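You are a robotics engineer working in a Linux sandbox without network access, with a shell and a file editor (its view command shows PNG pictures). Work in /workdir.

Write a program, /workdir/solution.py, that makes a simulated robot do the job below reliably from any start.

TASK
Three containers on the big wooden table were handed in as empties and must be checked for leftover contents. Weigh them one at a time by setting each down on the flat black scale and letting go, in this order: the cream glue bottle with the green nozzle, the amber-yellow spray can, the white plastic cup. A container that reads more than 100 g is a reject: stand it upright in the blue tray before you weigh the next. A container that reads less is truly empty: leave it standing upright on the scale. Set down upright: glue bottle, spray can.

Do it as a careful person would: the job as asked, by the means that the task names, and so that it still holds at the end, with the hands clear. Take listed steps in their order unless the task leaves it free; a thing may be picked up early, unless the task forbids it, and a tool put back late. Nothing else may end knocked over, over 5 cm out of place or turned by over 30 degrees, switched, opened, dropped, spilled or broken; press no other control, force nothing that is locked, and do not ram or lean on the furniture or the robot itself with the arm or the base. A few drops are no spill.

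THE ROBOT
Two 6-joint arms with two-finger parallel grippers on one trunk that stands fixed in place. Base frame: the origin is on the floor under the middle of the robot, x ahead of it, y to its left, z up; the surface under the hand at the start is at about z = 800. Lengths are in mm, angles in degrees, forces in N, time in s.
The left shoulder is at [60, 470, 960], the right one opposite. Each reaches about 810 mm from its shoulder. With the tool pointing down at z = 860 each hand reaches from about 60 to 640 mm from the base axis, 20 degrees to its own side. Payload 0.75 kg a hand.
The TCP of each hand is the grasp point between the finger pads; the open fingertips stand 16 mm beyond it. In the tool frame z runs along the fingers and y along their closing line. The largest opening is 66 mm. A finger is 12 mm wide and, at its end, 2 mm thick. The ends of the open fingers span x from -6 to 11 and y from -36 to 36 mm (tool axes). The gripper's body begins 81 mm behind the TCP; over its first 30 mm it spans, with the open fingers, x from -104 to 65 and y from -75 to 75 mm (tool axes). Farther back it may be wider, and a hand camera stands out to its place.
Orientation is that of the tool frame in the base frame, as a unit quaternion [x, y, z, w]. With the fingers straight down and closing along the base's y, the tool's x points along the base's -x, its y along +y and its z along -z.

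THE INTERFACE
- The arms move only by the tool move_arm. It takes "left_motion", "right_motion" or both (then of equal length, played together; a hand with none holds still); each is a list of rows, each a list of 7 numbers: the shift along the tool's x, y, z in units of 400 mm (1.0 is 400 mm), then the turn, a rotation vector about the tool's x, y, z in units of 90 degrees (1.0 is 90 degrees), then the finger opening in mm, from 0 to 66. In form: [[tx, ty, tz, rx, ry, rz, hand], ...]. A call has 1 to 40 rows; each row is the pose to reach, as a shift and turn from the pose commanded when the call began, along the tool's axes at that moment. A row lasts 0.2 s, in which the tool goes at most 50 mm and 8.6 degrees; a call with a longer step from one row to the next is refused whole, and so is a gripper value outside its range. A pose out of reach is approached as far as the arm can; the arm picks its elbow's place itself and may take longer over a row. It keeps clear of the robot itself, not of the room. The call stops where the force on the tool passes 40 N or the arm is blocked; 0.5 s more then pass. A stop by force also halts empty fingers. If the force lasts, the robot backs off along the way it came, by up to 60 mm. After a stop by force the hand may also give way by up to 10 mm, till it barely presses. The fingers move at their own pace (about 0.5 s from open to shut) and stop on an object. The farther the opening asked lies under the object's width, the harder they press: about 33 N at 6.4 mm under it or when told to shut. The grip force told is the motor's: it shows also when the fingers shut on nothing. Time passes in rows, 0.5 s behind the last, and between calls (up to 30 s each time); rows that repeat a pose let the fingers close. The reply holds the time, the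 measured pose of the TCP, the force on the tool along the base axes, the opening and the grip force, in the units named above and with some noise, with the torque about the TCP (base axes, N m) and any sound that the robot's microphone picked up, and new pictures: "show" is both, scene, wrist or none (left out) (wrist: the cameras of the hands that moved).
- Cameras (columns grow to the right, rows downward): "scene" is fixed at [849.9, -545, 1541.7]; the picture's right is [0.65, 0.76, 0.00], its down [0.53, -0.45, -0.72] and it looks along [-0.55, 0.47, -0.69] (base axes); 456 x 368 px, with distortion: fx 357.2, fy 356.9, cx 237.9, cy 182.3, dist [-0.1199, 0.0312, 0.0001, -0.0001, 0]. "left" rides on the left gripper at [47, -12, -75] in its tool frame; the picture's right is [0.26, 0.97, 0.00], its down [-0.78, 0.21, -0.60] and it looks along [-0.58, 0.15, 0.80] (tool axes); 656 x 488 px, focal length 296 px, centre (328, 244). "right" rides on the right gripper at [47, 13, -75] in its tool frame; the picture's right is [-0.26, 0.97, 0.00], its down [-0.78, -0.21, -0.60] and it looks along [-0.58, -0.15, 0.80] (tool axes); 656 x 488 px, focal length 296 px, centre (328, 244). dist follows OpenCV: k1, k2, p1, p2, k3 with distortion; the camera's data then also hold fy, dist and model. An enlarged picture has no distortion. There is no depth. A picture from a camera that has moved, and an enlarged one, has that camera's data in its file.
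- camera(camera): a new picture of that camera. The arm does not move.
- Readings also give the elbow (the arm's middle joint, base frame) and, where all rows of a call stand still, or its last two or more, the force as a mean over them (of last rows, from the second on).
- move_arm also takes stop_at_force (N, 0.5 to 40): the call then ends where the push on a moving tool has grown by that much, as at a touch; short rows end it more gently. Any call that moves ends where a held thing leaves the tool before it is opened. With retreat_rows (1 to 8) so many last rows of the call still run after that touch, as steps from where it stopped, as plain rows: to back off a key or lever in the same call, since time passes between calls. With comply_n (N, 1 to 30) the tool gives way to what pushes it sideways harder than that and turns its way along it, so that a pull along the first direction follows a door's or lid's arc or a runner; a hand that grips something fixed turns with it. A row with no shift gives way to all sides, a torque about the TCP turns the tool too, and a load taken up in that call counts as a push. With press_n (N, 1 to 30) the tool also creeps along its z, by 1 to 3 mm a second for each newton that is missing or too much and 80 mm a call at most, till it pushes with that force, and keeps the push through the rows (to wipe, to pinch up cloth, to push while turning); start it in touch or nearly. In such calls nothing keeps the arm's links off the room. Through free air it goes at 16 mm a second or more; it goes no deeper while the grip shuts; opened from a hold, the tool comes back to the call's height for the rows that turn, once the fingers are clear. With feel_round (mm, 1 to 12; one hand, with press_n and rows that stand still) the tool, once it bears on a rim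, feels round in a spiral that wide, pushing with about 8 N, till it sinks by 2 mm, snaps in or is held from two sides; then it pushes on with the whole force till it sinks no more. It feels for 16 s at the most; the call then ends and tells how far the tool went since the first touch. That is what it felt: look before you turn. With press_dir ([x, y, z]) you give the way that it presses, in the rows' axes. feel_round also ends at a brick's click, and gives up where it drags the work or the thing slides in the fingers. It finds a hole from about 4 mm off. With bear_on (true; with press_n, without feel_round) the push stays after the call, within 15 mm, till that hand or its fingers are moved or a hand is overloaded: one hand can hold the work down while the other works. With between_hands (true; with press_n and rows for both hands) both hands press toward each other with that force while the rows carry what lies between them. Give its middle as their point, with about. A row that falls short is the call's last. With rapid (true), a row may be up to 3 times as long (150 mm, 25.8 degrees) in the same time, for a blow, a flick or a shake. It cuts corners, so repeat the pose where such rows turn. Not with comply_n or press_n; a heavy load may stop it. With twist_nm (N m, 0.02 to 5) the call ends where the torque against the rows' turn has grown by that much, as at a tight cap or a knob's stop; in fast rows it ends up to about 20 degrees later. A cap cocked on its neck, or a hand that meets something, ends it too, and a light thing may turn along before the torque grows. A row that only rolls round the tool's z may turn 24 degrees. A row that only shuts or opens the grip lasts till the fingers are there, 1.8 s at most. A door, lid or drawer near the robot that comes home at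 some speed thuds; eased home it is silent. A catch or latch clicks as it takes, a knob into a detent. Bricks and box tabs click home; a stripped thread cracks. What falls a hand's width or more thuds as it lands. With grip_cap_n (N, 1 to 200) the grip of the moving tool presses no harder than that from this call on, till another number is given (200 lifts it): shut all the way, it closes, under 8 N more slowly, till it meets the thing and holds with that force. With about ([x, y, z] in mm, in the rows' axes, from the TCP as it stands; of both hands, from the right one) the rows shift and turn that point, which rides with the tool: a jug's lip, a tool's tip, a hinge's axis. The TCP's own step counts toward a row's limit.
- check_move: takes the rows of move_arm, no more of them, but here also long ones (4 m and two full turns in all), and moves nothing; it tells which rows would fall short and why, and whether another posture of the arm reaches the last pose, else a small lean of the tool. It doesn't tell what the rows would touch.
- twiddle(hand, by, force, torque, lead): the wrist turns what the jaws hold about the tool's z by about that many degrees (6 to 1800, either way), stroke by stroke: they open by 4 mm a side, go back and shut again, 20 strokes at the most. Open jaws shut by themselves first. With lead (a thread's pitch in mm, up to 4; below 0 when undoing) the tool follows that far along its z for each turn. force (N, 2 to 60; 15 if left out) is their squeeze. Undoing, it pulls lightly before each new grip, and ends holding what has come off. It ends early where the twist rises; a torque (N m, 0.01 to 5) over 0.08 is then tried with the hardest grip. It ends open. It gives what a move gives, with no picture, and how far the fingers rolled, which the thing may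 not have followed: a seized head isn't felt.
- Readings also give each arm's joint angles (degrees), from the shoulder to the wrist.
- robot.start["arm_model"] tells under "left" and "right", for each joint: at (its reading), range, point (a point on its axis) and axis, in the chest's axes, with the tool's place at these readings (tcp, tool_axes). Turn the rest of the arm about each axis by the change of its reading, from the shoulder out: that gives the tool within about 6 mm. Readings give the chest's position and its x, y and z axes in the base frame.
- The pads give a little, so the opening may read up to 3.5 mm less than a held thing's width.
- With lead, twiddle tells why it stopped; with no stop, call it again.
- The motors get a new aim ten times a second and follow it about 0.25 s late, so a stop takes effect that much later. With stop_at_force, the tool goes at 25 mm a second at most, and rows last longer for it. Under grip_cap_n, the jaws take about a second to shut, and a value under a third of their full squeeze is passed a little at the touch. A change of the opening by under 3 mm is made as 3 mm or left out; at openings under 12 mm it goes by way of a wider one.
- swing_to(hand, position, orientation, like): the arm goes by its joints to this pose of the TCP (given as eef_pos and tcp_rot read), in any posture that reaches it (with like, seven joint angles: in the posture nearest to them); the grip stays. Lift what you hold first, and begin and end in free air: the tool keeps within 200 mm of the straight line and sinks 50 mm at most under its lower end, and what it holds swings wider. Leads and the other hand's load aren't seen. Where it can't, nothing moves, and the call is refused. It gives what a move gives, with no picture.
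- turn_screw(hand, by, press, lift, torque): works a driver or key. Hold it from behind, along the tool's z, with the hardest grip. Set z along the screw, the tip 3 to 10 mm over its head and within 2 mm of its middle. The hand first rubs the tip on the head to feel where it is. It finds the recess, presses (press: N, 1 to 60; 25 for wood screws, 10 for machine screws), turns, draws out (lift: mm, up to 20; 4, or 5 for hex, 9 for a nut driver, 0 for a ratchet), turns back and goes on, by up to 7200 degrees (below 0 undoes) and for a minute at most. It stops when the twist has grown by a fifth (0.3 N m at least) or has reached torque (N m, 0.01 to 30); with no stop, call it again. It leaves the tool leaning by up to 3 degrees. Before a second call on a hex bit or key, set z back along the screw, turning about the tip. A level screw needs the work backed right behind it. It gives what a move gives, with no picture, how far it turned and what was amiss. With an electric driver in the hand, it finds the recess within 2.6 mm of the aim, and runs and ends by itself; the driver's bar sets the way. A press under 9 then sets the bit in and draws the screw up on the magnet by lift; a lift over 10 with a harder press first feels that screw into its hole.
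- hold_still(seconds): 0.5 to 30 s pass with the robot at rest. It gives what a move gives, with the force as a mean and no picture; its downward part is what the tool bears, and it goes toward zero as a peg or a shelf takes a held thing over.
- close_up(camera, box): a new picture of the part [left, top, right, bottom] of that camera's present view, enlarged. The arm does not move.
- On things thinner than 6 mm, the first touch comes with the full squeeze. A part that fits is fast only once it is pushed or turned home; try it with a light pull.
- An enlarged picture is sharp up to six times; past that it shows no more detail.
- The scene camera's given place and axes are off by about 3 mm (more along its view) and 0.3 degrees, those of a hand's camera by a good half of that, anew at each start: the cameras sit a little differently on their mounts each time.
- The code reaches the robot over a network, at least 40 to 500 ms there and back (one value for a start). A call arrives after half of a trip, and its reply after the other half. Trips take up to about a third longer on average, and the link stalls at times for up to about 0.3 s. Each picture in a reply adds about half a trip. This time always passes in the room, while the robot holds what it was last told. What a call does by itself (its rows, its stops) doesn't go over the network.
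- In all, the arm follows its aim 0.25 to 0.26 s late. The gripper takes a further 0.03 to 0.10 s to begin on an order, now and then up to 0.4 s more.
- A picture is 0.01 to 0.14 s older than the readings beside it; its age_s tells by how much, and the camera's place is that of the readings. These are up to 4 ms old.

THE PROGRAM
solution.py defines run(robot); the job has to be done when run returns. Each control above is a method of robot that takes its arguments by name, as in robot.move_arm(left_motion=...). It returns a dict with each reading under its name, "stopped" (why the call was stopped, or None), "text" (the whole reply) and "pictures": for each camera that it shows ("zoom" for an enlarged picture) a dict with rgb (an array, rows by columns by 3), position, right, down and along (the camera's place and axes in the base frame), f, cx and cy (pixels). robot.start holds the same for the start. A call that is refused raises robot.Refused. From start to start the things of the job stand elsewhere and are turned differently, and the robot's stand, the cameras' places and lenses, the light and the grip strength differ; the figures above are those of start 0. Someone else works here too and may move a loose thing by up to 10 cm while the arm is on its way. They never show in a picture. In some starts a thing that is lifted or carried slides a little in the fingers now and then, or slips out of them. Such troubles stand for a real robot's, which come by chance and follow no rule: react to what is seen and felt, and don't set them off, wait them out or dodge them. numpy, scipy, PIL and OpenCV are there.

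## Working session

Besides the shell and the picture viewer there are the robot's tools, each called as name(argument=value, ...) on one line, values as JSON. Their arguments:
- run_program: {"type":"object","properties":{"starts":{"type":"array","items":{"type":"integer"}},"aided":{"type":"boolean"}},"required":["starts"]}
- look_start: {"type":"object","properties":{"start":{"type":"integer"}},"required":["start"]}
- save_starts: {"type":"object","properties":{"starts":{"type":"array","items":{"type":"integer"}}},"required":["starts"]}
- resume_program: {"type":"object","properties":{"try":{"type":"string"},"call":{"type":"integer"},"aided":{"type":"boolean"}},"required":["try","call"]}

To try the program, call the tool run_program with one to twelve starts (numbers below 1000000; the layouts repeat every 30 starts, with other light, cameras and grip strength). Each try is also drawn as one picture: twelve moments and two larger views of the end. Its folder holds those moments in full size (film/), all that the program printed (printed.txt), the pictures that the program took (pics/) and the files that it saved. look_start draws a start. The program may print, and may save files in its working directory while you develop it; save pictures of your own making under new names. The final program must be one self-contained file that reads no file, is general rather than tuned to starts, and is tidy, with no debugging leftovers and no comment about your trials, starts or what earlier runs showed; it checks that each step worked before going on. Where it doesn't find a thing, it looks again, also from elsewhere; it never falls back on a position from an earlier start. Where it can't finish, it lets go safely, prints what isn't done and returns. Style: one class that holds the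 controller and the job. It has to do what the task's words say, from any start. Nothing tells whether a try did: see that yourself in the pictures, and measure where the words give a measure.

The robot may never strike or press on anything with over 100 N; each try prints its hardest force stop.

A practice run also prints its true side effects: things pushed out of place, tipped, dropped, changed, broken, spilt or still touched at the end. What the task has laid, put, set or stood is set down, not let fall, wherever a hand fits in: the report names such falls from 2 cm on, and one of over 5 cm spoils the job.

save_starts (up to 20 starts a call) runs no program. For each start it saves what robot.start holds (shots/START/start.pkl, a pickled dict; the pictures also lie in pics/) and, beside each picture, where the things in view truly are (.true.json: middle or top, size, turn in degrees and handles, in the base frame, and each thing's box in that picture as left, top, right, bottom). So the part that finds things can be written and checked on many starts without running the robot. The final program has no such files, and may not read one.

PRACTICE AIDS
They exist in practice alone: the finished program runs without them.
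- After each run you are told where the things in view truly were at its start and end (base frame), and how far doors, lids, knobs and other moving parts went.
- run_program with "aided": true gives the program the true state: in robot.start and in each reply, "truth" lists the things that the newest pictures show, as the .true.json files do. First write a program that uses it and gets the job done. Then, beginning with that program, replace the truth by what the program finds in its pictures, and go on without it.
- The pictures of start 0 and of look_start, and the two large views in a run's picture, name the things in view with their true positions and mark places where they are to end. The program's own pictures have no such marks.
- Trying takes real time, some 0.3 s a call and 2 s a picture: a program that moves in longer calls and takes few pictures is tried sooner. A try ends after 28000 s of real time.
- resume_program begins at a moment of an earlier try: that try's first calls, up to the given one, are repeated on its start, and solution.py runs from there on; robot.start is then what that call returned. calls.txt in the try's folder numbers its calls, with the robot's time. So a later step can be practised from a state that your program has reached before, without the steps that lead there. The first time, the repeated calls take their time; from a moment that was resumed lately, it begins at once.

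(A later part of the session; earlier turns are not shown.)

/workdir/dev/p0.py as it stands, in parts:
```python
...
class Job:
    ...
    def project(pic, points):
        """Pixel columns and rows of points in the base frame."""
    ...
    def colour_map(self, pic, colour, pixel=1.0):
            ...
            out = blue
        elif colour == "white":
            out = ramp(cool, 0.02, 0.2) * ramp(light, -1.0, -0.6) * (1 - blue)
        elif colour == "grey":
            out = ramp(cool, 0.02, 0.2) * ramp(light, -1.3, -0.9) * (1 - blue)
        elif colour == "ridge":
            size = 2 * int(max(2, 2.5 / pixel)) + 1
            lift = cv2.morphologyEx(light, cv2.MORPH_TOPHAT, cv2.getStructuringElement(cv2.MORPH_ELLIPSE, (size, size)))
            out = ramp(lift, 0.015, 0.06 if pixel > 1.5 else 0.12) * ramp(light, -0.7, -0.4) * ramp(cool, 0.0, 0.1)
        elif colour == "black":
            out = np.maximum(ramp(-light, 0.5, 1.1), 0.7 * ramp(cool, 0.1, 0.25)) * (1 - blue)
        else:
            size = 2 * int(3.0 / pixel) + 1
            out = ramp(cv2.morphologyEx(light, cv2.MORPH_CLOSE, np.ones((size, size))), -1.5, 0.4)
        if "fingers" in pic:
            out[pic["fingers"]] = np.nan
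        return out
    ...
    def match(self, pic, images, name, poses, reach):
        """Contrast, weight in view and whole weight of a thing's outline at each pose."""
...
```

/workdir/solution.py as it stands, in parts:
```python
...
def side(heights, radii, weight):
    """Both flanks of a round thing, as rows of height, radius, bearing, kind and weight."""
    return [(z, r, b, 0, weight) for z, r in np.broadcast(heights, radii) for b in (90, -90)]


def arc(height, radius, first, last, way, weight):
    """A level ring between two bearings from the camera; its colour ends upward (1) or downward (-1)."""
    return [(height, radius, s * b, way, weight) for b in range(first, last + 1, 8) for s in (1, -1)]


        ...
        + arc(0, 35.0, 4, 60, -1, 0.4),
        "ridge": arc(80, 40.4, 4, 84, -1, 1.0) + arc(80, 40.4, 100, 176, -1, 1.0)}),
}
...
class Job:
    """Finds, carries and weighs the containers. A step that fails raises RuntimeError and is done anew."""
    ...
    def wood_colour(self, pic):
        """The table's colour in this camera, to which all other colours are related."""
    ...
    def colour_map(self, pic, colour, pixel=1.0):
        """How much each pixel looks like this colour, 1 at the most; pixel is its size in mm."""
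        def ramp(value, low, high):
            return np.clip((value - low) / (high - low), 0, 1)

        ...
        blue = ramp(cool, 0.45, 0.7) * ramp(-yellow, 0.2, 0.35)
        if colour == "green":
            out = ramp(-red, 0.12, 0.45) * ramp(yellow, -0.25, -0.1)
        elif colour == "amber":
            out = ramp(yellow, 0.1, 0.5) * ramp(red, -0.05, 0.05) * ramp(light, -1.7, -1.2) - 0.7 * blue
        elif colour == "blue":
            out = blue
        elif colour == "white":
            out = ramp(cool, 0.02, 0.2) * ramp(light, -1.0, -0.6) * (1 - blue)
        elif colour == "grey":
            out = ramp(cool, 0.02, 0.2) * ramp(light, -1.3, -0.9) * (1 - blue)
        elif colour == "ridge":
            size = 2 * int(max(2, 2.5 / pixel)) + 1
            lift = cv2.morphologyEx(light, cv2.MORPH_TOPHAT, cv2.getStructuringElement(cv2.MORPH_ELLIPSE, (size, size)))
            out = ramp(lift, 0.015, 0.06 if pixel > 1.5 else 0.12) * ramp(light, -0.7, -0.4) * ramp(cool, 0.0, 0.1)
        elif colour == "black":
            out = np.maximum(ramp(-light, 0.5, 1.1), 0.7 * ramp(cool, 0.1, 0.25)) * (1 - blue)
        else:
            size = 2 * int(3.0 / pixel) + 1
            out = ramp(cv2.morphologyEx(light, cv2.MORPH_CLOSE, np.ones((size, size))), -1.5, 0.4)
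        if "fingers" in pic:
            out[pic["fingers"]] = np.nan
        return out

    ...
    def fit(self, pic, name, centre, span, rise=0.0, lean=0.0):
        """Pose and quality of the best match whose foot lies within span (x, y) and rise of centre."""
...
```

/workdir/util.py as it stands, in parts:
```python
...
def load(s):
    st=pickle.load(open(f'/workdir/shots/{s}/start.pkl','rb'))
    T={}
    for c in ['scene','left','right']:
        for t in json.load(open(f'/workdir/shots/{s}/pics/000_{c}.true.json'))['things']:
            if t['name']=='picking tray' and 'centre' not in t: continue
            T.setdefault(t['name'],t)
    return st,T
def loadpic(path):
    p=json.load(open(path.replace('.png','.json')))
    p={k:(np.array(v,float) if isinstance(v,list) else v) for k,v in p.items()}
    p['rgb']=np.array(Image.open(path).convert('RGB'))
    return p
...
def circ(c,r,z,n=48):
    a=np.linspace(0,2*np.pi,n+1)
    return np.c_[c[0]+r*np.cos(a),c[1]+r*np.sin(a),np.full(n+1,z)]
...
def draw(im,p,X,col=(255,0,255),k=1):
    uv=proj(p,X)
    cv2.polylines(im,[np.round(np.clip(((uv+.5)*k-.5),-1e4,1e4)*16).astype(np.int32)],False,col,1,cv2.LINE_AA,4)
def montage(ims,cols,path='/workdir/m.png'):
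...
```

View /workdir/m.png

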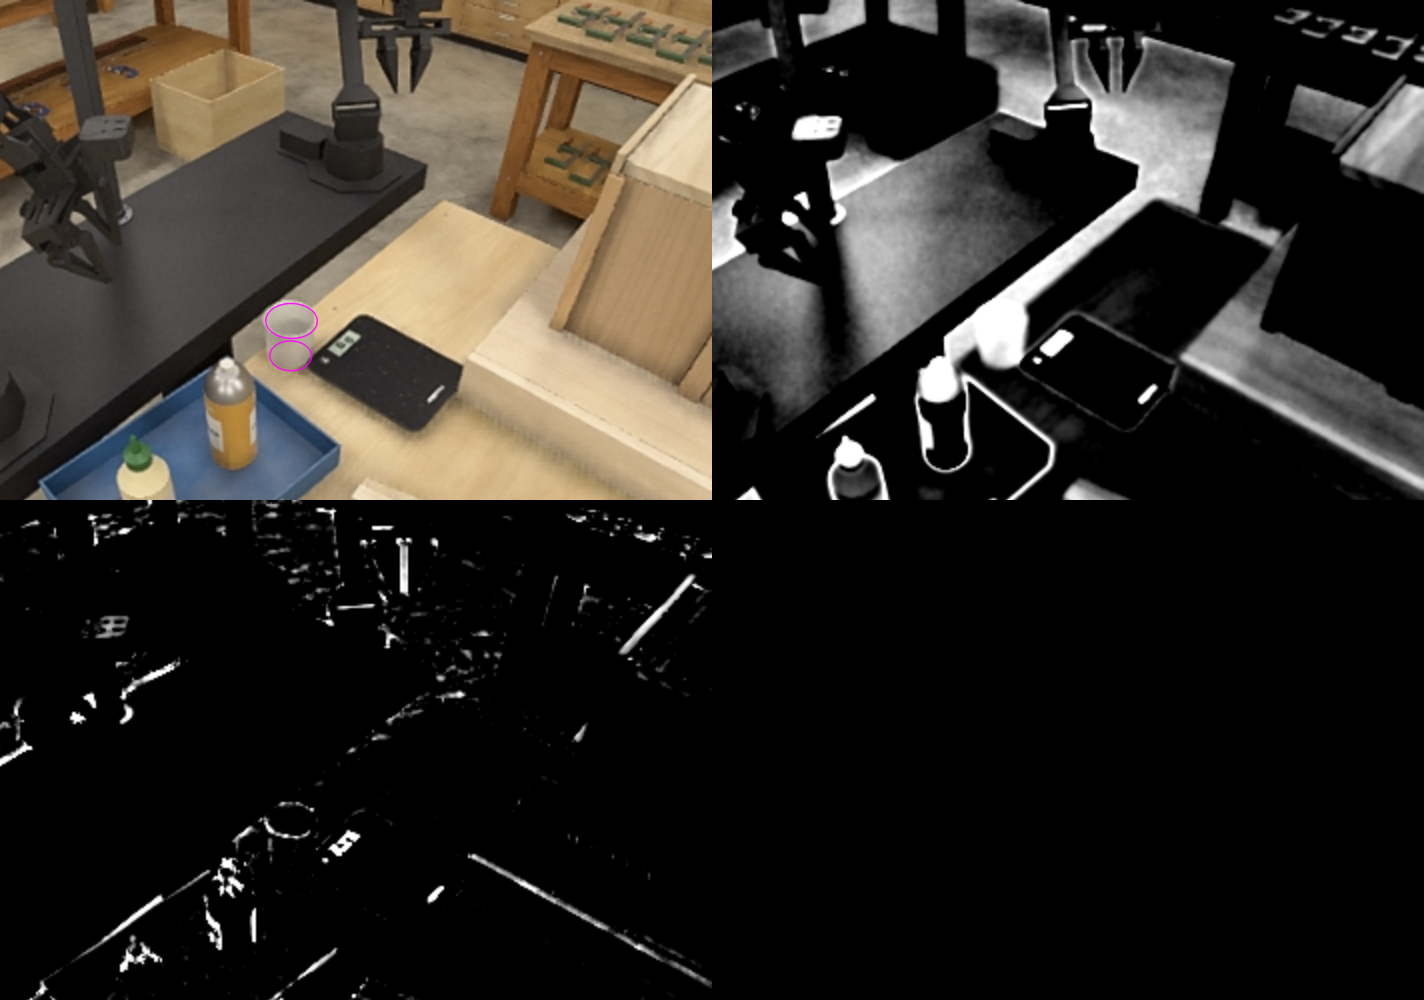

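```bash
cd /workdir && cat > t110b.py <<'EOF'
import sys,glob,numpy as np,cv2
import solution as S
from util import *
run='030_start110'
j=S.Job.__new__(S.Job); j.rng=np.random.default_rng(0); j.at={}
j.wood={c:j.wood_colour(loadpic(sorted(glob.glob(f'runs/{run}/pics/*_{c}.png'))[0])) for c in ('scene','left','right')}
print(j.wood)
np.set_printoptions(precision=2,suppress=True)
ims=[]
for n in (194,196,204,226,228,230):
    p=loadpic(f'runs/{run}/pics/{n}_left.png'); p['camera']='left'
    a=j.fit(p,'cup',np.array([298,-40,800.]),(42,42),rise=36,lean=0.04)
    print(n,a[0],round(a[1],2),p['position'])
    im=p['rgb'].copy(); draw(im,p,circ(a[0],41,a[0][2]+80))
    w=(np.clip(j.colour_map(p,'white',1),0,1)*255).astype(np.uint8); r=(np.clip(j.colour_map(p,'ridge',0.8),0,1)*255).astype(np.uint8)
    if n in (194,196,230): ims+=[im[:330],w[:330],r[:330]]
montage(ims,3)
EOF
python t110b.py
```

```text
{'scene': array([192.98438, 168.0166 , 128.81348], dtype=float32), 'left': array([231.65137, 208.33789, 162.1836 ], dtype=float32), 'right': array([220.88965, 199.71582, 153.7793 ], dtype=float32)}
194 [295.43 -29.1  797.68  -0.     0.01  -0.03] 0.63 [ 252.   125.  1018.3]
196 [295.94 -30.52 796.98   0.    -0.    -0.02] 0.49 [258.3 105.2 965.2]
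204 [295.12 -29.16 798.08  -0.     0.01  -0.03] 0.55 [ 250.8  127.9 1019.6]
226 [296.01 -29.81 797.61  -0.     0.02  -0.03] 0.63 [ 249.   121.2 1028.8]
228 [295.96 -30.77 797.02  -0.    -0.01  -0.02] 0.61 [258.8 101.4 966.9]
230 [296.13 -30.4  797.23  -0.     0.    -0.02] 0.54 [270.4  80.3 934.2]
```

View /workdir/m.png

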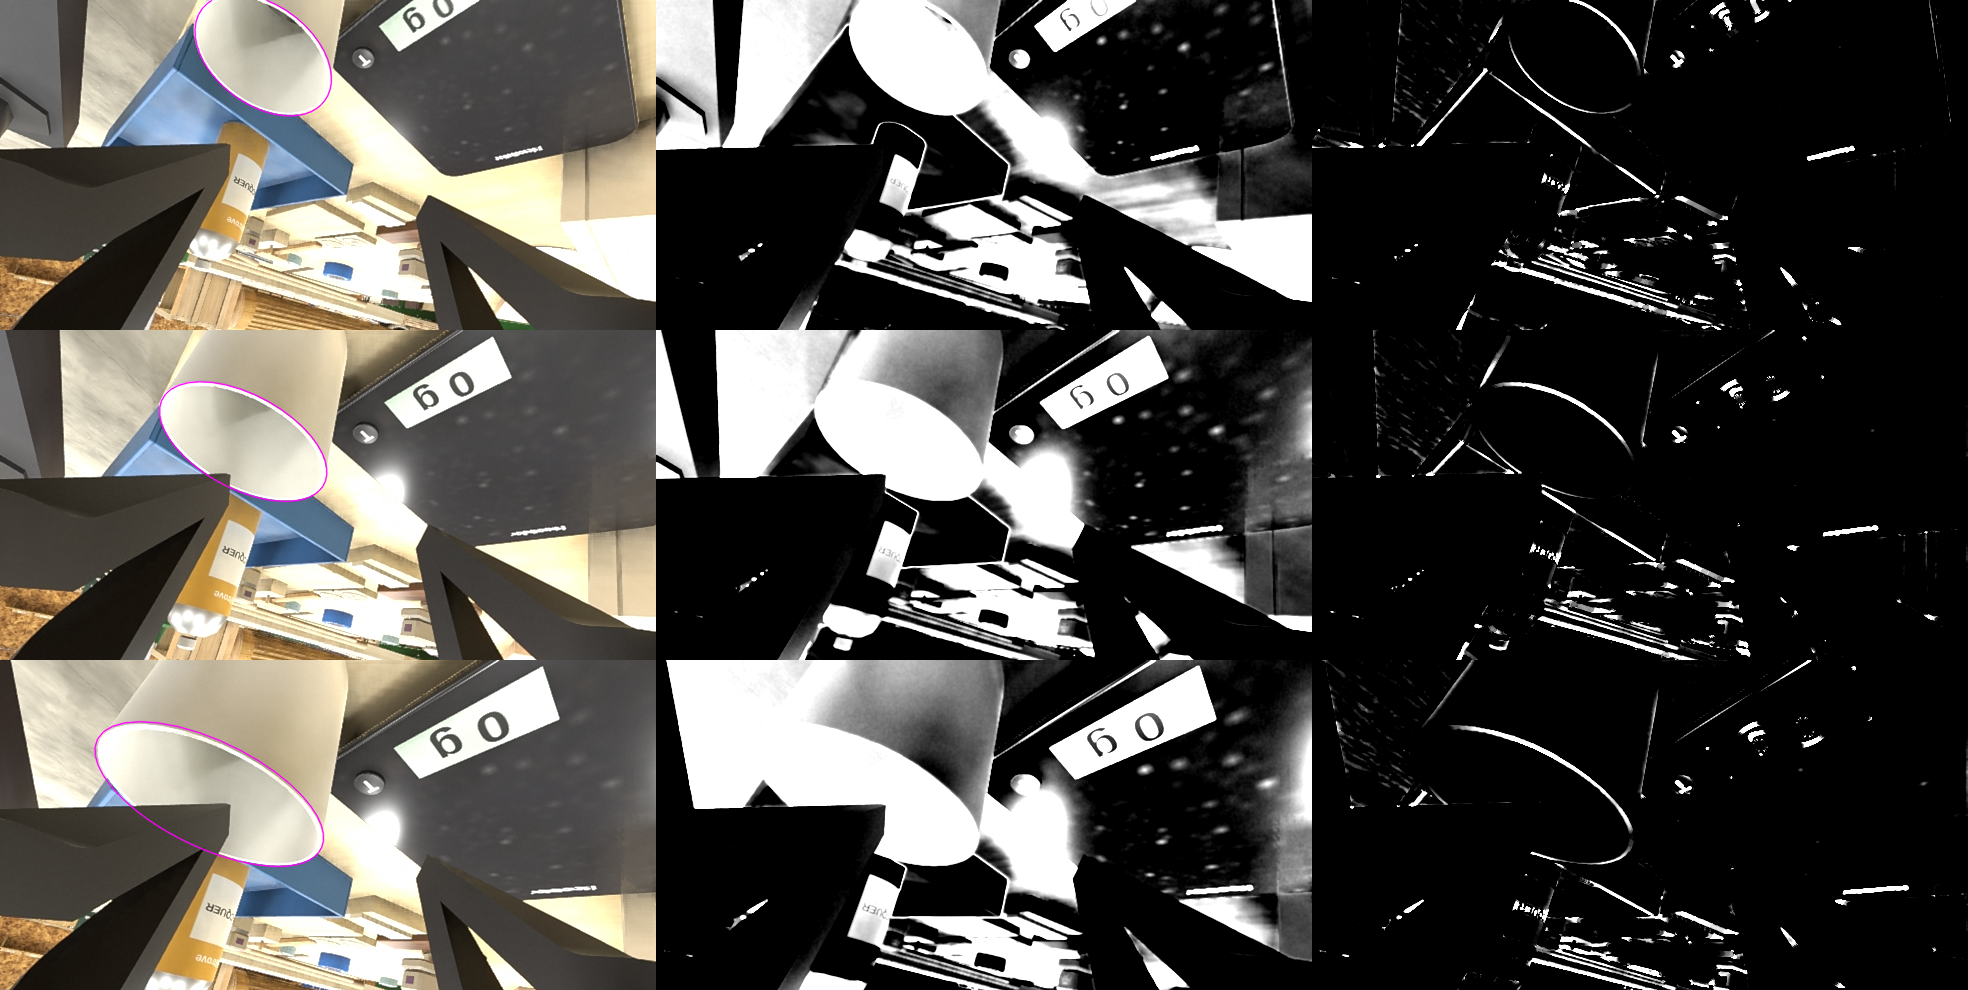

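```bash
cd /workdir && ls runs | sed 's/_start.*//' | sort | uniq -c | tr '\n' ' '; echo; nproc; cat > qs.py <<'EOF'
import glob,re,numpy as np,collections
Q=collections.defaultdict(list)
for f in sorted(glob.glob('runs/02[2-9]_start*/log.txt')):
    for l in open(f):
        m=re.match(r'\d+ sight (\w+) (\w+) \[.*?\] \S+ \[.*?\] (\S+)',l)
        if m: Q['sight',m[2]].append((float(m[3]),f[5:17]))
        m=re.match(r'\d+ search (\w+) (\w+) (\S+)',l)
        if m: Q['search '+('scene' if m[1]=='scene' else 'hand'),m[2]].append((float(m[3]),f[5:17]))
        m=re.match(r'\d+ read (\w+) (\d+) (\S+)',l)
        if m: Q['read',m[1]].append((float(m[3]),f[5:17]))
        m=re.match(r'\d+ stands (\S+)',l)
        if m: Q['stands',''].append((float(m[1]),f[5:17]))
for k,v in sorted(Q.items()):
    q=np.array([a for a,_ in v]); print(k,len(q),np.percentile(q,[0,1,5,25,50]).round(2),sorted(v)[:3])
EOF
python qs.py; ls *.py | tr '\n' ' '; ls shots | wc -l
```

```text
      1 003       1 004       6 005       1 006       4 007       2 008       8 009       3 010       1 011       6 012       2 013       8 014       4 015       8 016      10 017       4 018       1 019       1 020       2 021       2 022       2 023       2 024       2 025       2 026       2 027       3 028       8 029      12 030 
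2
('read', 'left') 30 [0.87 0.87 0.88 0.89 0.9 ] [(0.87, '029_start37/'), (0.87, '029_start37/'), (0.89, '029_start35/')]
('read', 'scene') 18 [0.92 0.92 0.92 0.93 0.93] [(0.92, '029_start41/'), (0.92, '029_start41/'), (0.92, '029_start41/')]
('search scene', 'bottle') 76 [0.79 0.8  0.83 0.91 0.94] [(0.79, '029_start35/'), (0.8, '029_start38/'), (0.82, '029_start44/')]
('search scene', 'can') 76 [0.36 0.38 0.44 0.51 0.53] [(0.36, '029_start44/'), (0.38, '029_start37/'), (0.38, '029_start51/')]
('search scene', 'cup') 85 [0.21 0.23 0.33 0.59 0.66] [(0.21, '029_start44/'), (0.23, '029_start44/'), (0.24, '029_start51/')]
('search scene', 'scale') 102 [0.4  0.41 0.44 0.52 0.56] [(0.4, '029_start50/'), (0.41, '029_start50/'), (0.41, '029_start50/')]
('search scene', 'tray') 83 [0.7  0.71 0.73 0.78 0.83] [(0.7, '029_start38/'), (0.71, '029_start51/'), (0.72, '029_start38/')]
('sight', 'bottle') 53 [0.67 0.68 0.72 0.81 0.86] [(0.67, '029_start38/'), (0.68, '029_start38/'), (0.71, '029_start47/')]
('sight', 'can') 141 [0.54 0.55 0.58 0.63 0.65] [(0.54, '029_start44/'), (0.55, '029_start41/'), (0.56, '029_start44/')]
('sight', 'cup') 24 [0.65 0.66 0.7  0.8  0.85] [(0.65, '029_start50/'), (0.68, '029_start50/'), (0.78, '029_start44/')]
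('stands', '') 41 [0.55 0.55 0.57 0.64 0.86] [(0.55, '029_start37/'), (0.55, '029_start51/'), (0.57, '029_start38/')]
cg.py mkfinal.py qs.py solution.py t110.py t110b.py tab.py util.py 40
```

```bash
cd /workdir && ls runs/030_start110 runs/030_start110/film | head -40; cat runs/030_start110/pics/194_left.json; echo; cat runs/030_start110/printed.txt | head -3; ls runs/*/pics/*.png | wc -l; cat tab.py | head -30; du -sh runs
```

```text
runs/030_start110:
calls.txt
film
film.png
pics
printed.txt
solution.py

runs/030_start110/film:
00_0s.png
01_15s.png
02_41s.png
03_52s.png
04_75s.png
05_107s.png
06_126s.png
07_153s.png
08_186s.png
09_220s.png
10_270s.png
11_285s.png
{"position": [252.0, 125.0, 1018.3], "right": [0.7342, 0.6461, -0.2086], "down": [0.3289, -0.0698, 0.9418], "along": [0.5939, -0.7601, -0.2637], "f": 295.8, "cx": 328.0, "cy": 244.0, "age_s": 0.019}
bottle: 420 g
can: 390 g
cup: it is not where it was
6520
import json,pickle,glob,numpy as np
for s in range(40):
    T={}
    for c in ['scene','left','right']:
        for t in json.load(open(f'shots/{s}/pics/000_{c}.true.json'))['things']:
            T.setdefault(t['name'],t)
    st=pickle.load(open(f'shots/{s}/start.pkl','rb'))
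    o=f"{s:2d} cam {np.round(st['pictures']['scene']['position']).astype(int)} f{round(st['pictures']['scene']['f'])} "
    for k in ['glue bottle','lacquer spray can','mixing cup','parts scale','picking tray']:
        t=T.get(k)
        if t: p=t.get('centre',t.get('top')); o+=f" {k[:6]} {int(p[0])},{int(p[1])},{int(p[2])}" + (f" y{int(t['yaw'])}" if k in('parts scale','picking tray') else '')
        else: o+=' none'
    print(o, set(tuple(T[k]['size']) for k in ['glue bottle','lacquer spray can','mixing cup','parts scale'] if k in T)==set([(61,61,205),(64,64,176),(84,82,80),(170,220,18)]))
3.0G	runs
```

```bash
cd /workdir && cat > ds.py <<'EOF'
"""close-range pictures of the cup from the recorded runs"""
import sys,glob,numpy as np,cv2,pickle,json,os
import solution as S
from util import *
out=[]
runs=[r for r in sorted(glob.glob('runs/*_start*')) if int(r[5:8])>=9]
for r in runs:
    try: first={c:loadpic(f'{r}/pics/000_{c}.png') for c in ('scene','left','right')}
    except Exception as e: continue
    j=S.Job.__new__(S.Job); j.rng=np.random.default_rng(0); j.at={}
    j.wood={c:j.wood_colour(p) for c,p in first.items()}
    sc=sorted(glob.glob(f'{r}/pics/*_scene.png'))
    centre, span = np.array([*np.mean(S.ZONE, axis=1), 800.]), np.ptp(S.ZONE, axis=1) / 2
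    p=loadpic(sc[min(3,len(sc)-1)]); p['camera']='scene'
    cup,q=j.fit(p,'cup',centre,span)
    if q<0.45: print(r,'no cup',round(q,2)); continue
    n=0
    for f in sorted(glob.glob(f'{r}/pics/*_left.png')+glob.glob(f'{r}/pics/*_right.png')):
        m=json.load(open(f[:-3]+'json')); d=cup[:3]+[0,0,80]-np.array(m['position'])
        if np.linalg.norm(d)<260 and m['position'][2]<1075 and d@np.array(m['along'])>0.55*np.linalg.norm(d) and m['f']<330:
            cam=f.split('_')[-1][:-4]
            out.append(dict(f=f,cam=cam,wood=j.wood[cam],cup=cup[:3])); n+=1
    print(r[5:],n,end='; ')
pickle.dump(out,open('cupds.pkl','wb')); print(len(out))
EOF
time python ds.py | tail -5 | cut -c1-1800
```

```text
025_start54 0; runs/026_start24 no cup 0.28
026_start54 0; runs/027_start24 no cup 0.28
027_start54 0; 028_start21 1; runs/028_start24 no cup 0.28
028_start54 1; 029_start35 4; 029_start37 5; 029_start38 4; 029_start41 4; 029_start44 4; 029_start47 4; 029_start50 4; 029_start51 6; 030_start100 4; 030_start101 4; 030_start102 5; 030_start103 4; 030_start104 4; 030_start105 4; 030_start106 4; 030_start107 4; runs/030_start108 no cup 0.41
030_start109 4; 030_start110 9; 030_start111 5; 260
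real	0m43.913s
user	0m38.962s
sys	0m3.148s
```

```bash
cd /workdir && cat > ev.py <<'EOF'
import sys,glob,numpy as np,cv2,pickle,importlib
from multiprocessing import Pool
from util import *
cv2.setNumThreads(1)
S=importlib.import_module(sys.argv[1]); gains=[float(a) for a in sys.argv[2:]]
D=pickle.load(open('cupds.pkl','rb'))
def fingers(p,cam):
    # the tool's pose from the camera's nominal mount
    s=1 if cam=='left' else -1
    C=np.array([[0.26*s,0.97,0],[-0.78,0.21*s,-0.6],[-0.58,0.15*s,0.8]]).T
    u,_,v=np.linalg.svd(np.column_stack([p['right'],p['down'],p['along']])@C.T); axes=u@v
    tcp=p['position']-axes@np.array([47,-12.5*s,-75])
    mask=np.zeros(p['rgb'].shape[:2],np.uint8)
    for sign in (1,-1):
        px=np.column_stack(S.Job.project(p,tcp+(S.FINGER_HULL*[1,sign,1])@axes.T))
        cv2.fillConvexPoly(mask,cv2.convexHull(px.round().astype(np.int32)),1)
    return mask>0
def one(d):
    j=S.Job.__new__(S.Job); j.rng=np.random.default_rng(0); j.at={}; j.wood={d['cam']:d['wood']}
    p=loadpic(d['f']); p['camera']=d['cam']; p['fingers']=fingers(p,d['cam']); rgb=p['rgb']
    res={}
    for g in gains:
        p['rgb']=np.clip(rgb*g,0,255).astype(np.uint8)
        a,q=j.fit(p,'cup',d['cup'],(42,42),rise=36,lean=0.04)
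        fs=[]
        ang=np.random.default_rng(len(d['f'])+int(d['f'].split('/')[-1][:3])).uniform(0,6.3)
        for k in range(2):
            c=a[:3]+[90*np.cos(ang+3.14*k),90*np.sin(ang+3.14*k),0]
            b,qb=j.fit(p,'cup',c,(42,42),rise=36,lean=0.04)
            if np.all(np.abs(b[:3]-c)<[56,56,50]) and np.linalg.norm(b[:3]-a[:3])>8: fs.append(qb)
        res[g]=(a,q,fs)
    return res
if __name__=='__main__':
    with Pool(2) as P: Rs=P.map(one,D)
    pickle.dump(Rs,open(f'ev_{sys.argv[1]}.pkl','wb'))
    for g in gains:
        q=np.array([r[g][1] for r in Rs]); f=np.concatenate([r[g][2] for r in Rs])
        dev=np.array([np.linalg.norm(r[g][0][:3]-r[gains[0]][0][:3]) for r in Rs])
        print(g,'true',np.percentile(q,[0,1,3,5,10,25,50]).round(2),'false',len(f),np.percentile(f,[50,90,95,99,100]).round(2),'dev',np.percentile(dev,[50,90,99,100]).round(1))
    g=gains[0]
    for i in np.argsort([r[g][1] for r in Rs])[:16]: print(D[i]['f'][5:],round(Rs[i][g][1],2),(Rs[i][g][0][:3]-D[i]['cup']).round())
EOF
export OMP_NUM_THREADS=1 OPENBLAS_NUM_THREADS=1; time timeout 560 python ev.py solution 1.0
```

```text
1.0 true [0.03 0.03 0.08 0.1  0.25 0.48 0.79] false 480 [0.25 0.46 0.51 0.58 0.85] dev [0. 0. 0. 0.]
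016_start21/pics/130_left.png 0.03 [43. -4.  4.]
029_start37/pics/137_left.png 0.03 [40. 38. 34.]
028_start21/pics/172_left.png 0.03 [41. 33. 35.]
029_start51/pics/130_left.png 0.03 [ 28. -17.  14.]
030_start111/pics/142_left.png 0.04 [36. 35. 38.]
018_start6/pics/043_left.png 0.05 [ 39. -30.  -1.]
014_start6/pics/173_left.png 0.08 [ 39. -31.   3.]
018_start6/pics/044_left.png 0.08 [54.  0. 22.]
017_start42/pics/129_left.png 0.08 [  1. -41.  44.]
030_start106/pics/270_left.png 0.08 [ 34. -11.  35.]
014_start10/pics/115_left.png 0.09 [ 35. -19.  31.]
028_start54/pics/147_left.png 0.09 [ 37. -32.  40.]
012_start24/pics/104_left.png 0.1 [ 34. -35.  39.]
030_start102/pics/133_left.png 0.1 [ 47. -24.  -7.]
030_start102/pics/191_left.png 0.11 [ 6. 10. 25.]
030_start100/pics/179_left.png 0.12 [ 40. -12. -38.]
real	2m32.087s
user	4m45.325s
sys	0m11.802s
```

```bash
cd /workdir && cat > ev2.py <<'EOF'
import pickle,numpy as np
from util import *
D=pickle.load(open('cupds.pkl','rb')); Rs=pickle.load(open('ev_solution.pkl','rb'))
ok=[i for i,(d,r) in enumerate(zip(D,Rs)) if np.linalg.norm((r[1.0][0][:3]-d['cup'])[:2])<30 and abs(r[1.0][0][2]-800)<22]
print(len(ok)); ok.sort(key=lambda i:Rs[i][1.0][1])
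ims=[]
for i in ok[:24]:
    a,q,fs=Rs[i][1.0]; print(D[i]['f'][5:],round(q,2),(a[:3]-D[i]['cup']).round())
    p=loadpic(D[i]['f']); im=p['rgb'].copy(); draw(im,p,circ(a,41,a[2]+80)); cv2.putText(im,f'{q:.2f}',(10,470),0,2,(0,255,0),3); ims.append(cv2.resize(im,None,fx=.45,fy=.45,interpolation=cv2.INTER_AREA))
montage(ims,6)
EOF
python ev2.py
```

```text
187
012_start11/pics/157_right.png 0.23 [-3. 14. 14.]
030_start101/pics/178_right.png 0.24 [-7. 11. 18.]
012_start9/pics/182_right.png 0.26 [ 6. 20. 15.]
012_start5/pics/203_left.png 0.43 [  9. -25.  20.]
009_start7/pics/191_left.png 0.48 [11.  1.  2.]
009_start6/pics/296_left.png 0.51 [-3.  8. -3.]
030_start110/pics/196_left.png 0.51 [-2.  8. -3.]
030_start110/pics/238_left.png 0.52 [-3. 11. -2.]
009_start7/pics/185_left.png 0.54 [0. 4. 3.]
009_start2/pics/148_right.png 0.54 [-1.  4.  4.]
030_start110/pics/204_left.png 0.55 [-3. 10. -2.]
009_start10/pics/177_left.png 0.57 [-2.  3.  2.]
030_start110/pics/212_left.png 0.58 [-2. 10. -2.]
030_start110/pics/230_left.png 0.58 [-1.  7. -4.]
030_start110/pics/219_left.png 0.59 [-3. 10. -2.]
009_start11/pics/223_right.png 0.61 [-8.  4.  4.]
009_start7/pics/183_left.png 0.62 [-3.  4.  5.]
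009_start7/pics/187_left.png 0.62 [2. 3. 2.]
030_start110/pics/226_left.png 0.63 [-3.  9. -2.]
030_start110/pics/194_left.png 0.63 [-3. 11. -2.]
030_start105/pics/167_left.png 0.64 [-4. 13. -0.]
030_start110/pics/228_left.png 0.64 [-3.  8. -3.]
009_start9/pics/190_right.png 0.65 [-1. 22. 10.]
009_start8/pics/157_right.png 0.65 [ 2. -5. -2.]
```

View /workdir/m.png

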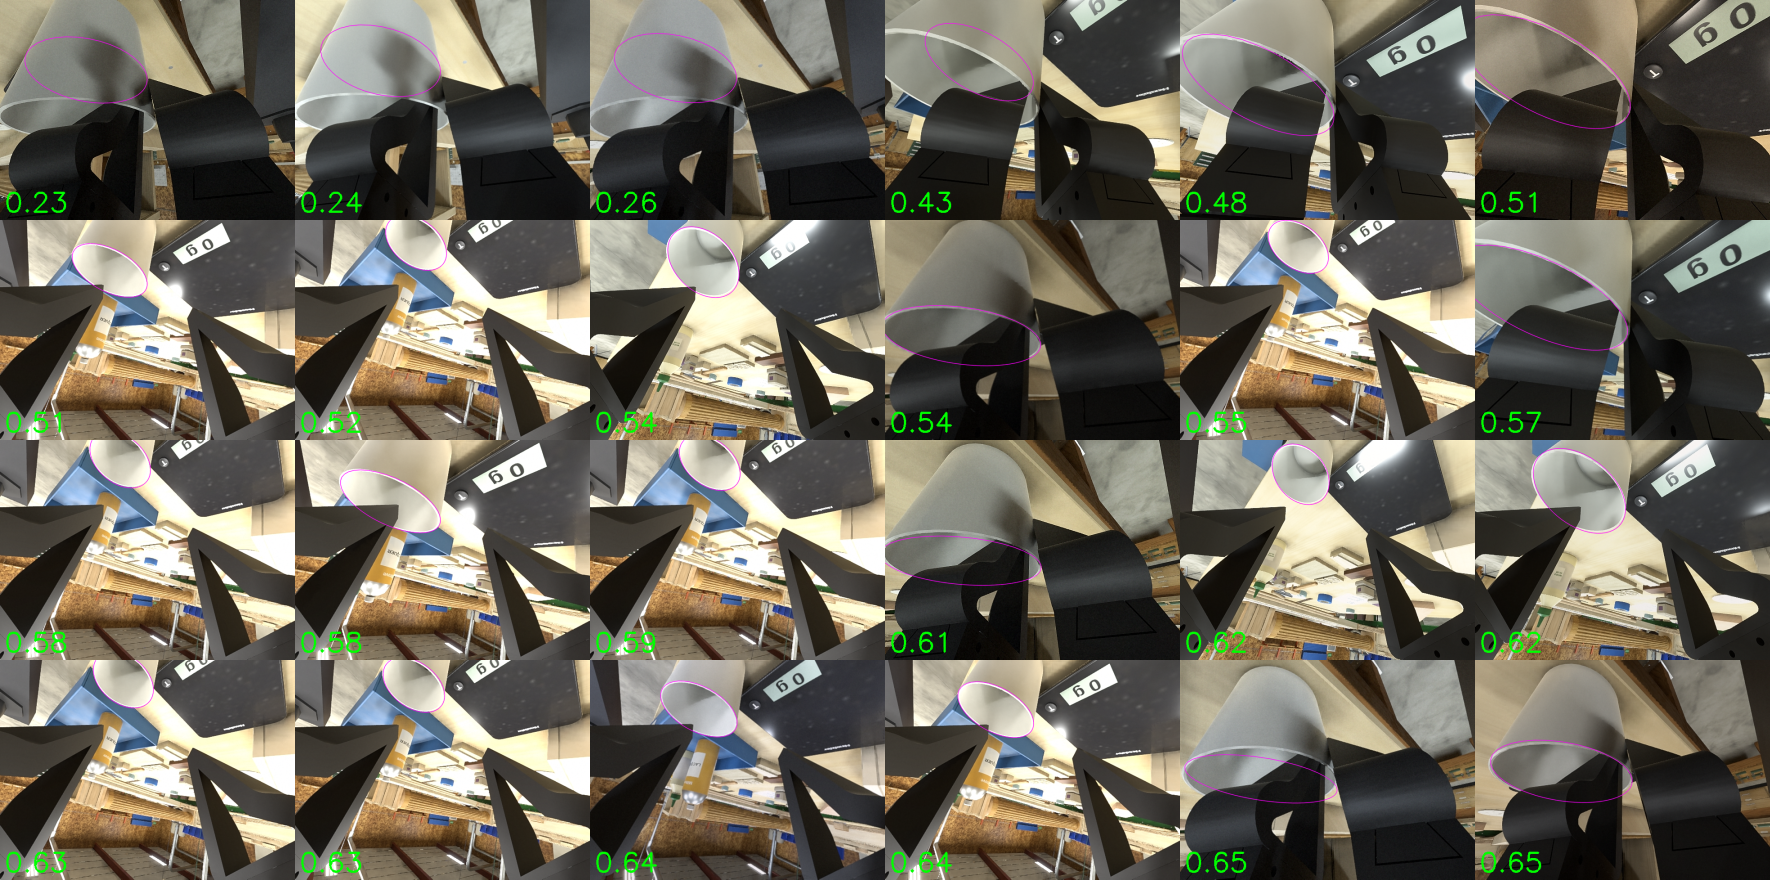

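```bash
cd /workdir && cat > ds2.py <<'EOF'
import pickle,numpy as np
from util import *
D=pickle.load(open('cupds.pkl','rb')); Rs=pickle.load(open('ev_solution.pkl','rb'))
keep=[]
for d,r in zip(D,Rs):
    a,q,_=r[1.0]
    if np.linalg.norm((a[:3]-d['cup'])[:2])<30 and abs(a[2]-800)<22:
        rgb=loadpic(d['f'])['rgb']
        if rgb[380:480,280:420].mean()>0 and np.percentile(rgb[400:480,250:450,0].astype(int)-rgb[400:480,250:450,2],80)>12:
            keep.append(dict(d,pose=a,q=q))
print(len(keep),np.sort([k['q'] for k in keep])[:20].round(2))
keep.sort(key=lambda k:k['q'])
keep=keep[:30]+keep[30::3]
pickle.dump(D,open('cupds_all.pkl','wb')); pickle.dump(keep,open('cupds.pkl','wb')); print(len(keep))
EOF
python ds2.py
cat > mkv.py <<'EOF'
s=open('solution.py').read()
s=s.replace('''        "ridge": arc(80, 40.4, 4, 84, -1, 1.0) + arc(80, 40.4, 100, 176, -1, 1.0)}),''',
'''        "ridge": arc(80, 40.4, 4, 84, -1, 1.0) + arc(80, 40.4, 100, 176, -1, 1.0),
        "edge": side(range(12, 80, 11), np.linspace(36.3, 41.0, 7), 1.0) + arc(80, 41.2, 4, 176, 1, 0.7)}),''')
s=s.replace('''        elif colour == "black":''','''        elif colour == "edge":
            out = ramp(cv2.morphologyEx(log, cv2.MORPH_GRADIENT, np.ones((3, 3))).max(axis=2), 0.04, 0.12)
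        elif colour == "black":''')
s=s.replace('if colour == "ridge":\n                pixel','if colour in ("ridge", "edge"):\n                pixel')
open('v1.py','w').write(s)
EOF
python mkv.py; export OMP_NUM_THREADS=1 OPENBLAS_NUM_THREADS=1; time timeout 280 python ev.py solution 1.0 1.3 | head -2; time timeout 280 python ev.py v1 1.0 1.3 | head -8
```

```text
186 [0.23 0.24 0.26 0.43 0.48 0.51 0.51 0.52 0.54 0.54 0.55 0.57 0.58 0.58
 0.59 0.61 0.62 0.62 0.63 0.63]
82
1.0 true [0.23 0.24 0.33 0.49 0.54 0.64 0.79] false 148 [0.24 0.45 0.49 0.54 0.55] dev [0. 0. 0. 0.]
1.3 true [0.21 0.22 0.24 0.28 0.29 0.38 0.58] false 157 [0.23 0.43 0.47 0.53 0.58] dev [ 0.5  6.8 58.  68.3]
1.0 true [0.26 0.28 0.35 0.45 0.51 0.64 0.73] false 158 [0.21 0.41 0.43 0.5  0.52] dev [0. 0. 0. 0.]
1.3 true [0.2  0.25 0.29 0.31 0.33 0.45 0.58] false 157 [0.2  0.37 0.41 0.46 0.47] dev [0.4 2.6 8.1 9.3]
012_start11/pics/157_right.png 0.26 [-2. 14. 15.]
012_start9/pics/182_right.png 0.28 [ 7. 20. 24.]
030_start101/pics/178_right.png 0.3 [-8. 11. 30.]
009_start6/pics/296_left.png 0.41 [-3.  8. -2.]
009_start7/pics/191_left.png 0.45 [11.  1. -0.]
012_start5/pics/203_left.png 0.46 [  4. -18.  32.]
real	1m33.699s
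user	2m47.966s
sys	0m6.610s

real	2m42.954s
user	4m49.498s
sys	0m14.167s
```

```bash
cd /workdir && cat > ds3.py <<'EOF'
import pickle,numpy as np
from util import *
D=pickle.load(open('cupds.pkl','rb'))
keep=[d for d in D if (loadpic(d['f'])['rgb'][330:470,200:560].max(axis=2)<70).mean()<0.72 and not (d['q']<0.46)]
ims=[cv2.resize(loadpic(d['f'])['rgb'],None,fx=.2,fy=.2,interpolation=cv2.INTER_AREA) for d in keep]
montage(ims,12); print(len(keep)); pickle.dump(keep,open('cupds2.pkl','wb'))
EOF
python ds3.py
```

```text
69
```

View /workdir/m.png

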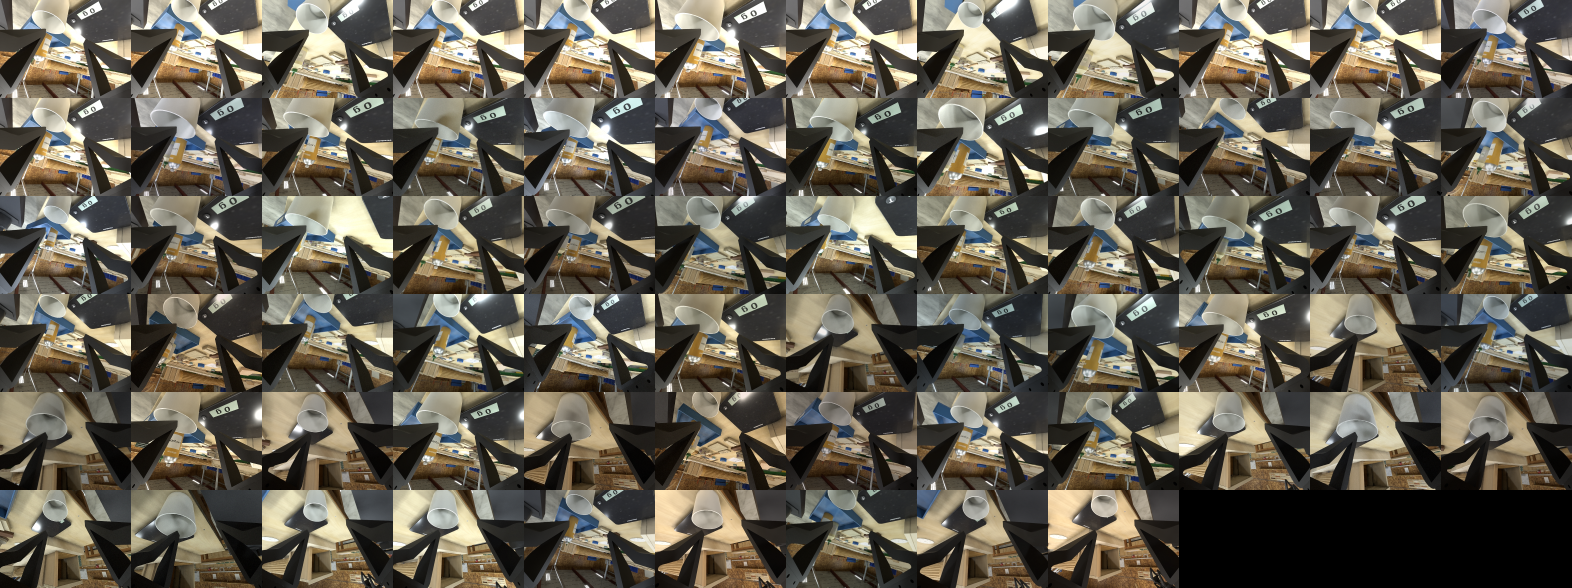

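```bash
cd /workdir && cp cupds2.pkl cupds.pkl && cat > mkv.py <<'EOF'
s0=open('solution.py').read()
def edge(s,w1=1.0,w2=0.7,lo=0.04,hi=0.12):
    s=s.replace('''        "ridge": arc(80, 40.4, 4, 84, -1, 1.0) + arc(80, 40.4, 100, 176, -1, 1.0)}),''',
f'''        "ridge": arc(80, 40.4, 4, 84, -1, 1.0) + arc(80, 40.4, 100, 176, -1, 1.0),
        "edge": side(range(12, 80, 11), np.linspace(36.3, 41.0, 7), {w1}) + arc(80, 41.2, 4, 176, 1, {w2})}}),''')
    s=s.replace('''        elif colour == "black":''',f'''        elif colour == "edge":
            out = ramp(cv2.morphologyEx(log, cv2.MORPH_GRADIENT, np.ones((3, 3))).max(axis=2), {lo}, {hi})
        elif colour == "black":''')
    return s.replace('if colour == "ridge":\n                pixel','if colour in ("ridge", "edge"):\n                pixel')
def blue(s):
    s=s.replace('lift = cv2.morphologyEx(light, cv2.MORPH_TOPHAT, cv2.getStructuringElement(cv2.MORPH_ELLIPSE, (size, size)))',
      'lift = cv2.morphologyEx(log[..., 2].copy(), cv2.MORPH_TOPHAT, cv2.getStructuringElement(cv2.MORPH_ELLIPSE, (size, size)))')
    return s
def sat(s):
    return s.replace('''            out = ramp(cool, 0.02, 0.2) * ramp(light, -1.0, -0.6) * (1 - blue)
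''','''            out = ramp(cool, 0.02, 0.2) * ramp(light, -1.0, -0.6) * (1 - blue)
            out[rgb[..., 0] > 250] = np.nan
''')
open('v1.py','w').write(edge(s0)); open('v2.py','w').write(blue(s0)); open('v3.py','w').write(sat(blue(s0))); open('v4.py','w').write(edge(sat(blue(s0))))
EOF
python mkv.py; export OMP_NUM_THREADS=1 OPENBLAS_NUM_THREADS=1; for v in solution v1 v2 v3 v4; do echo $v; python ev.py $v 1.0 1.2 | head -2; done > ev.out 2>&1; cat ev.out
```

```text
solution
1.0 true [0.51 0.52 0.54 0.56 0.62 0.7  0.81] false 123 [0.25 0.45 0.48 0.55 0.55] dev [0. 0. 0. 0.]
1.2 true [0.27 0.27 0.3  0.32 0.35 0.51 0.72] false 127 [0.22 0.46 0.47 0.54 0.57] dev [ 0.4  1.8 31.3 64.9]
v1
1.0 true [0.51 0.54 0.57 0.57 0.61 0.68 0.75] false 133 [0.21 0.41 0.42 0.5  0.52] dev [0. 0. 0. 0.]
1.2 true [0.35 0.35 0.38 0.38 0.42 0.56 0.68] false 131 [0.2  0.38 0.41 0.43 0.52] dev [0.4 2.1 4.6 6.2]
v2
1.0 true [0.64 0.64 0.66 0.69 0.69 0.76 0.82] false 129 [0.25 0.46 0.48 0.52 0.54] dev [0. 0. 0. 0.]
1.2 true [0.29 0.32 0.39 0.41 0.43 0.57 0.79] false 127 [0.23 0.44 0.47 0.53 0.58] dev [ 0.3  2.6  9.2 15.6]
v3
1.0 true [0.57 0.6  0.64 0.67 0.7  0.78 0.83] false 129 [0.26 0.47 0.5  0.52 0.52] dev [0. 0. 0. 0.]
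1.2 true [0.2  0.21 0.21 0.23 0.3  0.61 0.79] false 131 [0.24 0.43 0.46 0.52 0.54] dev [ 0.6 10.3 68.3 78.9]
v4
1.0 true [0.58 0.58 0.63 0.65 0.67 0.71 0.76] false 128 [0.21 0.41 0.43 0.5  0.52] dev [0. 0. 0. 0.]
1.2 true [0.27 0.29 0.31 0.36 0.42 0.63 0.73] false 132 [0.22 0.4  0.42 0.47 0.49] dev [0.4 3.5 7.5 7.9]
```

```bash
cd /workdir && cat >> mkv.py <<'EOF'
b=blue(s0)
open('v5.py','w').write(edge(b,0.6,0.5))
open('v6.py','w').write(b.replace('0.06 if pixel > 1.5 else 0.12','0.06 if pixel > 1.5 else 0.08'))
open('v7.py','w').write(b.replace('0.06 if pixel > 1.5 else 0.12','0.06'))
EOF
python mkv.py
cat > evs.py <<'EOF'
"""scene camera: the cup's quality at its true place, and the best match elsewhere"""
import sys,glob,numpy as np,cv2,pickle,importlib
from multiprocessing import Pool
from util import *
cv2.setNumThreads(1)
S=importlib.import_module(sys.argv[1])
def one(r):
    j=S.Job.__new__(S.Job); j.rng=np.random.default_rng(0); j.at={}
    sc=sorted(glob.glob(f'{r}/pics/*_scene.png'))
    j.wood={'scene':j.wood_colour(loadpic(sc[0]))}
    centre, span = np.array([*np.mean(S.ZONE, axis=1), 800.]), np.ptp(S.ZONE, axis=1) / 2
    out=[]
    for f in sc[3:int(0.75*len(sc)):4]:
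        p=loadpic(f); p['camera']='scene'
        a,q=j.fit(p,'cup',centre,span); out.append((f,a[:2],q))
    return out
if __name__=='__main__':
    runs=[r for r in sorted(glob.glob('runs/*_start*')) if int(r[5:8]) in (16,17,29,30)]
    with Pool(2) as P: Rs=P.map(one,runs)
    T=[];F=[]
    for R in Rs:
        if not R: continue
        best=max(R,key=lambda t:t[2])[1]
        for f,a,q in R: (T if np.linalg.norm(a-best)<15 else F).append((round(q,2),f[5:-10],a.round()))
    print(sys.argv[1],'true',len(T),np.percentile([t[0] for t in T],[0,3,10,25,50]).round(2),[t[:2] for t in sorted(T,key=lambda t:t[0])[:4]])
    print('  elsewhere',len(F),[(t[0],t[1],t[2].tolist()) for t in sorted(F,key=lambda t:-t[0])[:5]])
EOF
export OMP_NUM_THREADS=1 OPENBLAS_NUM_THREADS=1; for v in v5 v6 v7; do echo $v; python ev.py $v 1.0 1.2 | head -2; done > ev.out 2>&1; cat ev.out; for v in solution v2 v5; do python evs.py $v | sed 's/np.float64//g'; done
```

```text
v5
1.0 true [0.59 0.63 0.65 0.66 0.68 0.72 0.77] false 128 [0.21 0.42 0.45 0.52 0.53] dev [0. 0. 0. 0.]
1.2 true [0.37 0.39 0.41 0.43 0.46 0.6  0.74] false 127 [0.2  0.4  0.43 0.48 0.51] dev [0.3 2.3 3.6 3.6]
v6
1.0 true [0.67 0.67 0.68 0.68 0.71 0.78 0.83] false 131 [0.27 0.47 0.49 0.54 0.56] dev [0. 0. 0. 0.]
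1.2 true [0.3  0.34 0.4  0.43 0.47 0.61 0.79] false 130 [0.25 0.45 0.47 0.51 0.57] dev [ 0.3  2.8 10.5 15.8]
v7
1.0 true [0.66 0.68 0.69 0.69 0.72 0.78 0.82] false 131 [0.26 0.47 0.5  0.53 0.57] dev [0. 0. 0. 0.]
1.2 true [0.31 0.37 0.42 0.45 0.49 0.62 0.79] false 131 [0.25 0.42 0.46 0.51 0.53] dev [0.3 2.4 6.8 8.6]
solution true 133 [0.32 0.42 0.52 0.58 0.65] [((0.32), '016_start32/pics/025'), ((0.34), '030_start104/pics/060'), ((0.4), '030_start108/pics/054'), ((0.41), '030_start108/pics/021')]
  elsewhere 2 [((0.31), '016_start25/pics/057', [333.0, 346.0]), ((0.29), '017_start34/pics/095', [355.0, -557.0])]
v2 true 133 [0.33 0.42 0.54 0.61 0.68] [((0.33), '016_start32/pics/025'), ((0.34), '030_start104/pics/060'), ((0.39), '030_start108/pics/021'), ((0.4), '030_start108/pics/054')]
  elsewhere 2 [((0.34), '016_start25/pics/057', [336.0, 349.0]), ((0.33), '017_start34/pics/095', [356.0, -555.0])]
v5 true 131 [0.36 0.4  0.49 0.53 0.57] [((0.36), '017_start34/pics/021'), ((0.38), '030_start108/pics/021'), ((0.38), '030_start108/pics/054'), ((0.4), '016_start25/pics/129')]
  elsewhere 4 [((0.32), '016_start25/pics/057', [678.0, -196.0]), ((0.32), '030_start104/pics/060', [591.0, -568.0]), ((0.3), '016_start32/pics/025', [627.0, -245.0]), ((0.22), '017_start34/pics/095', [356.0, -546.0])]
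```

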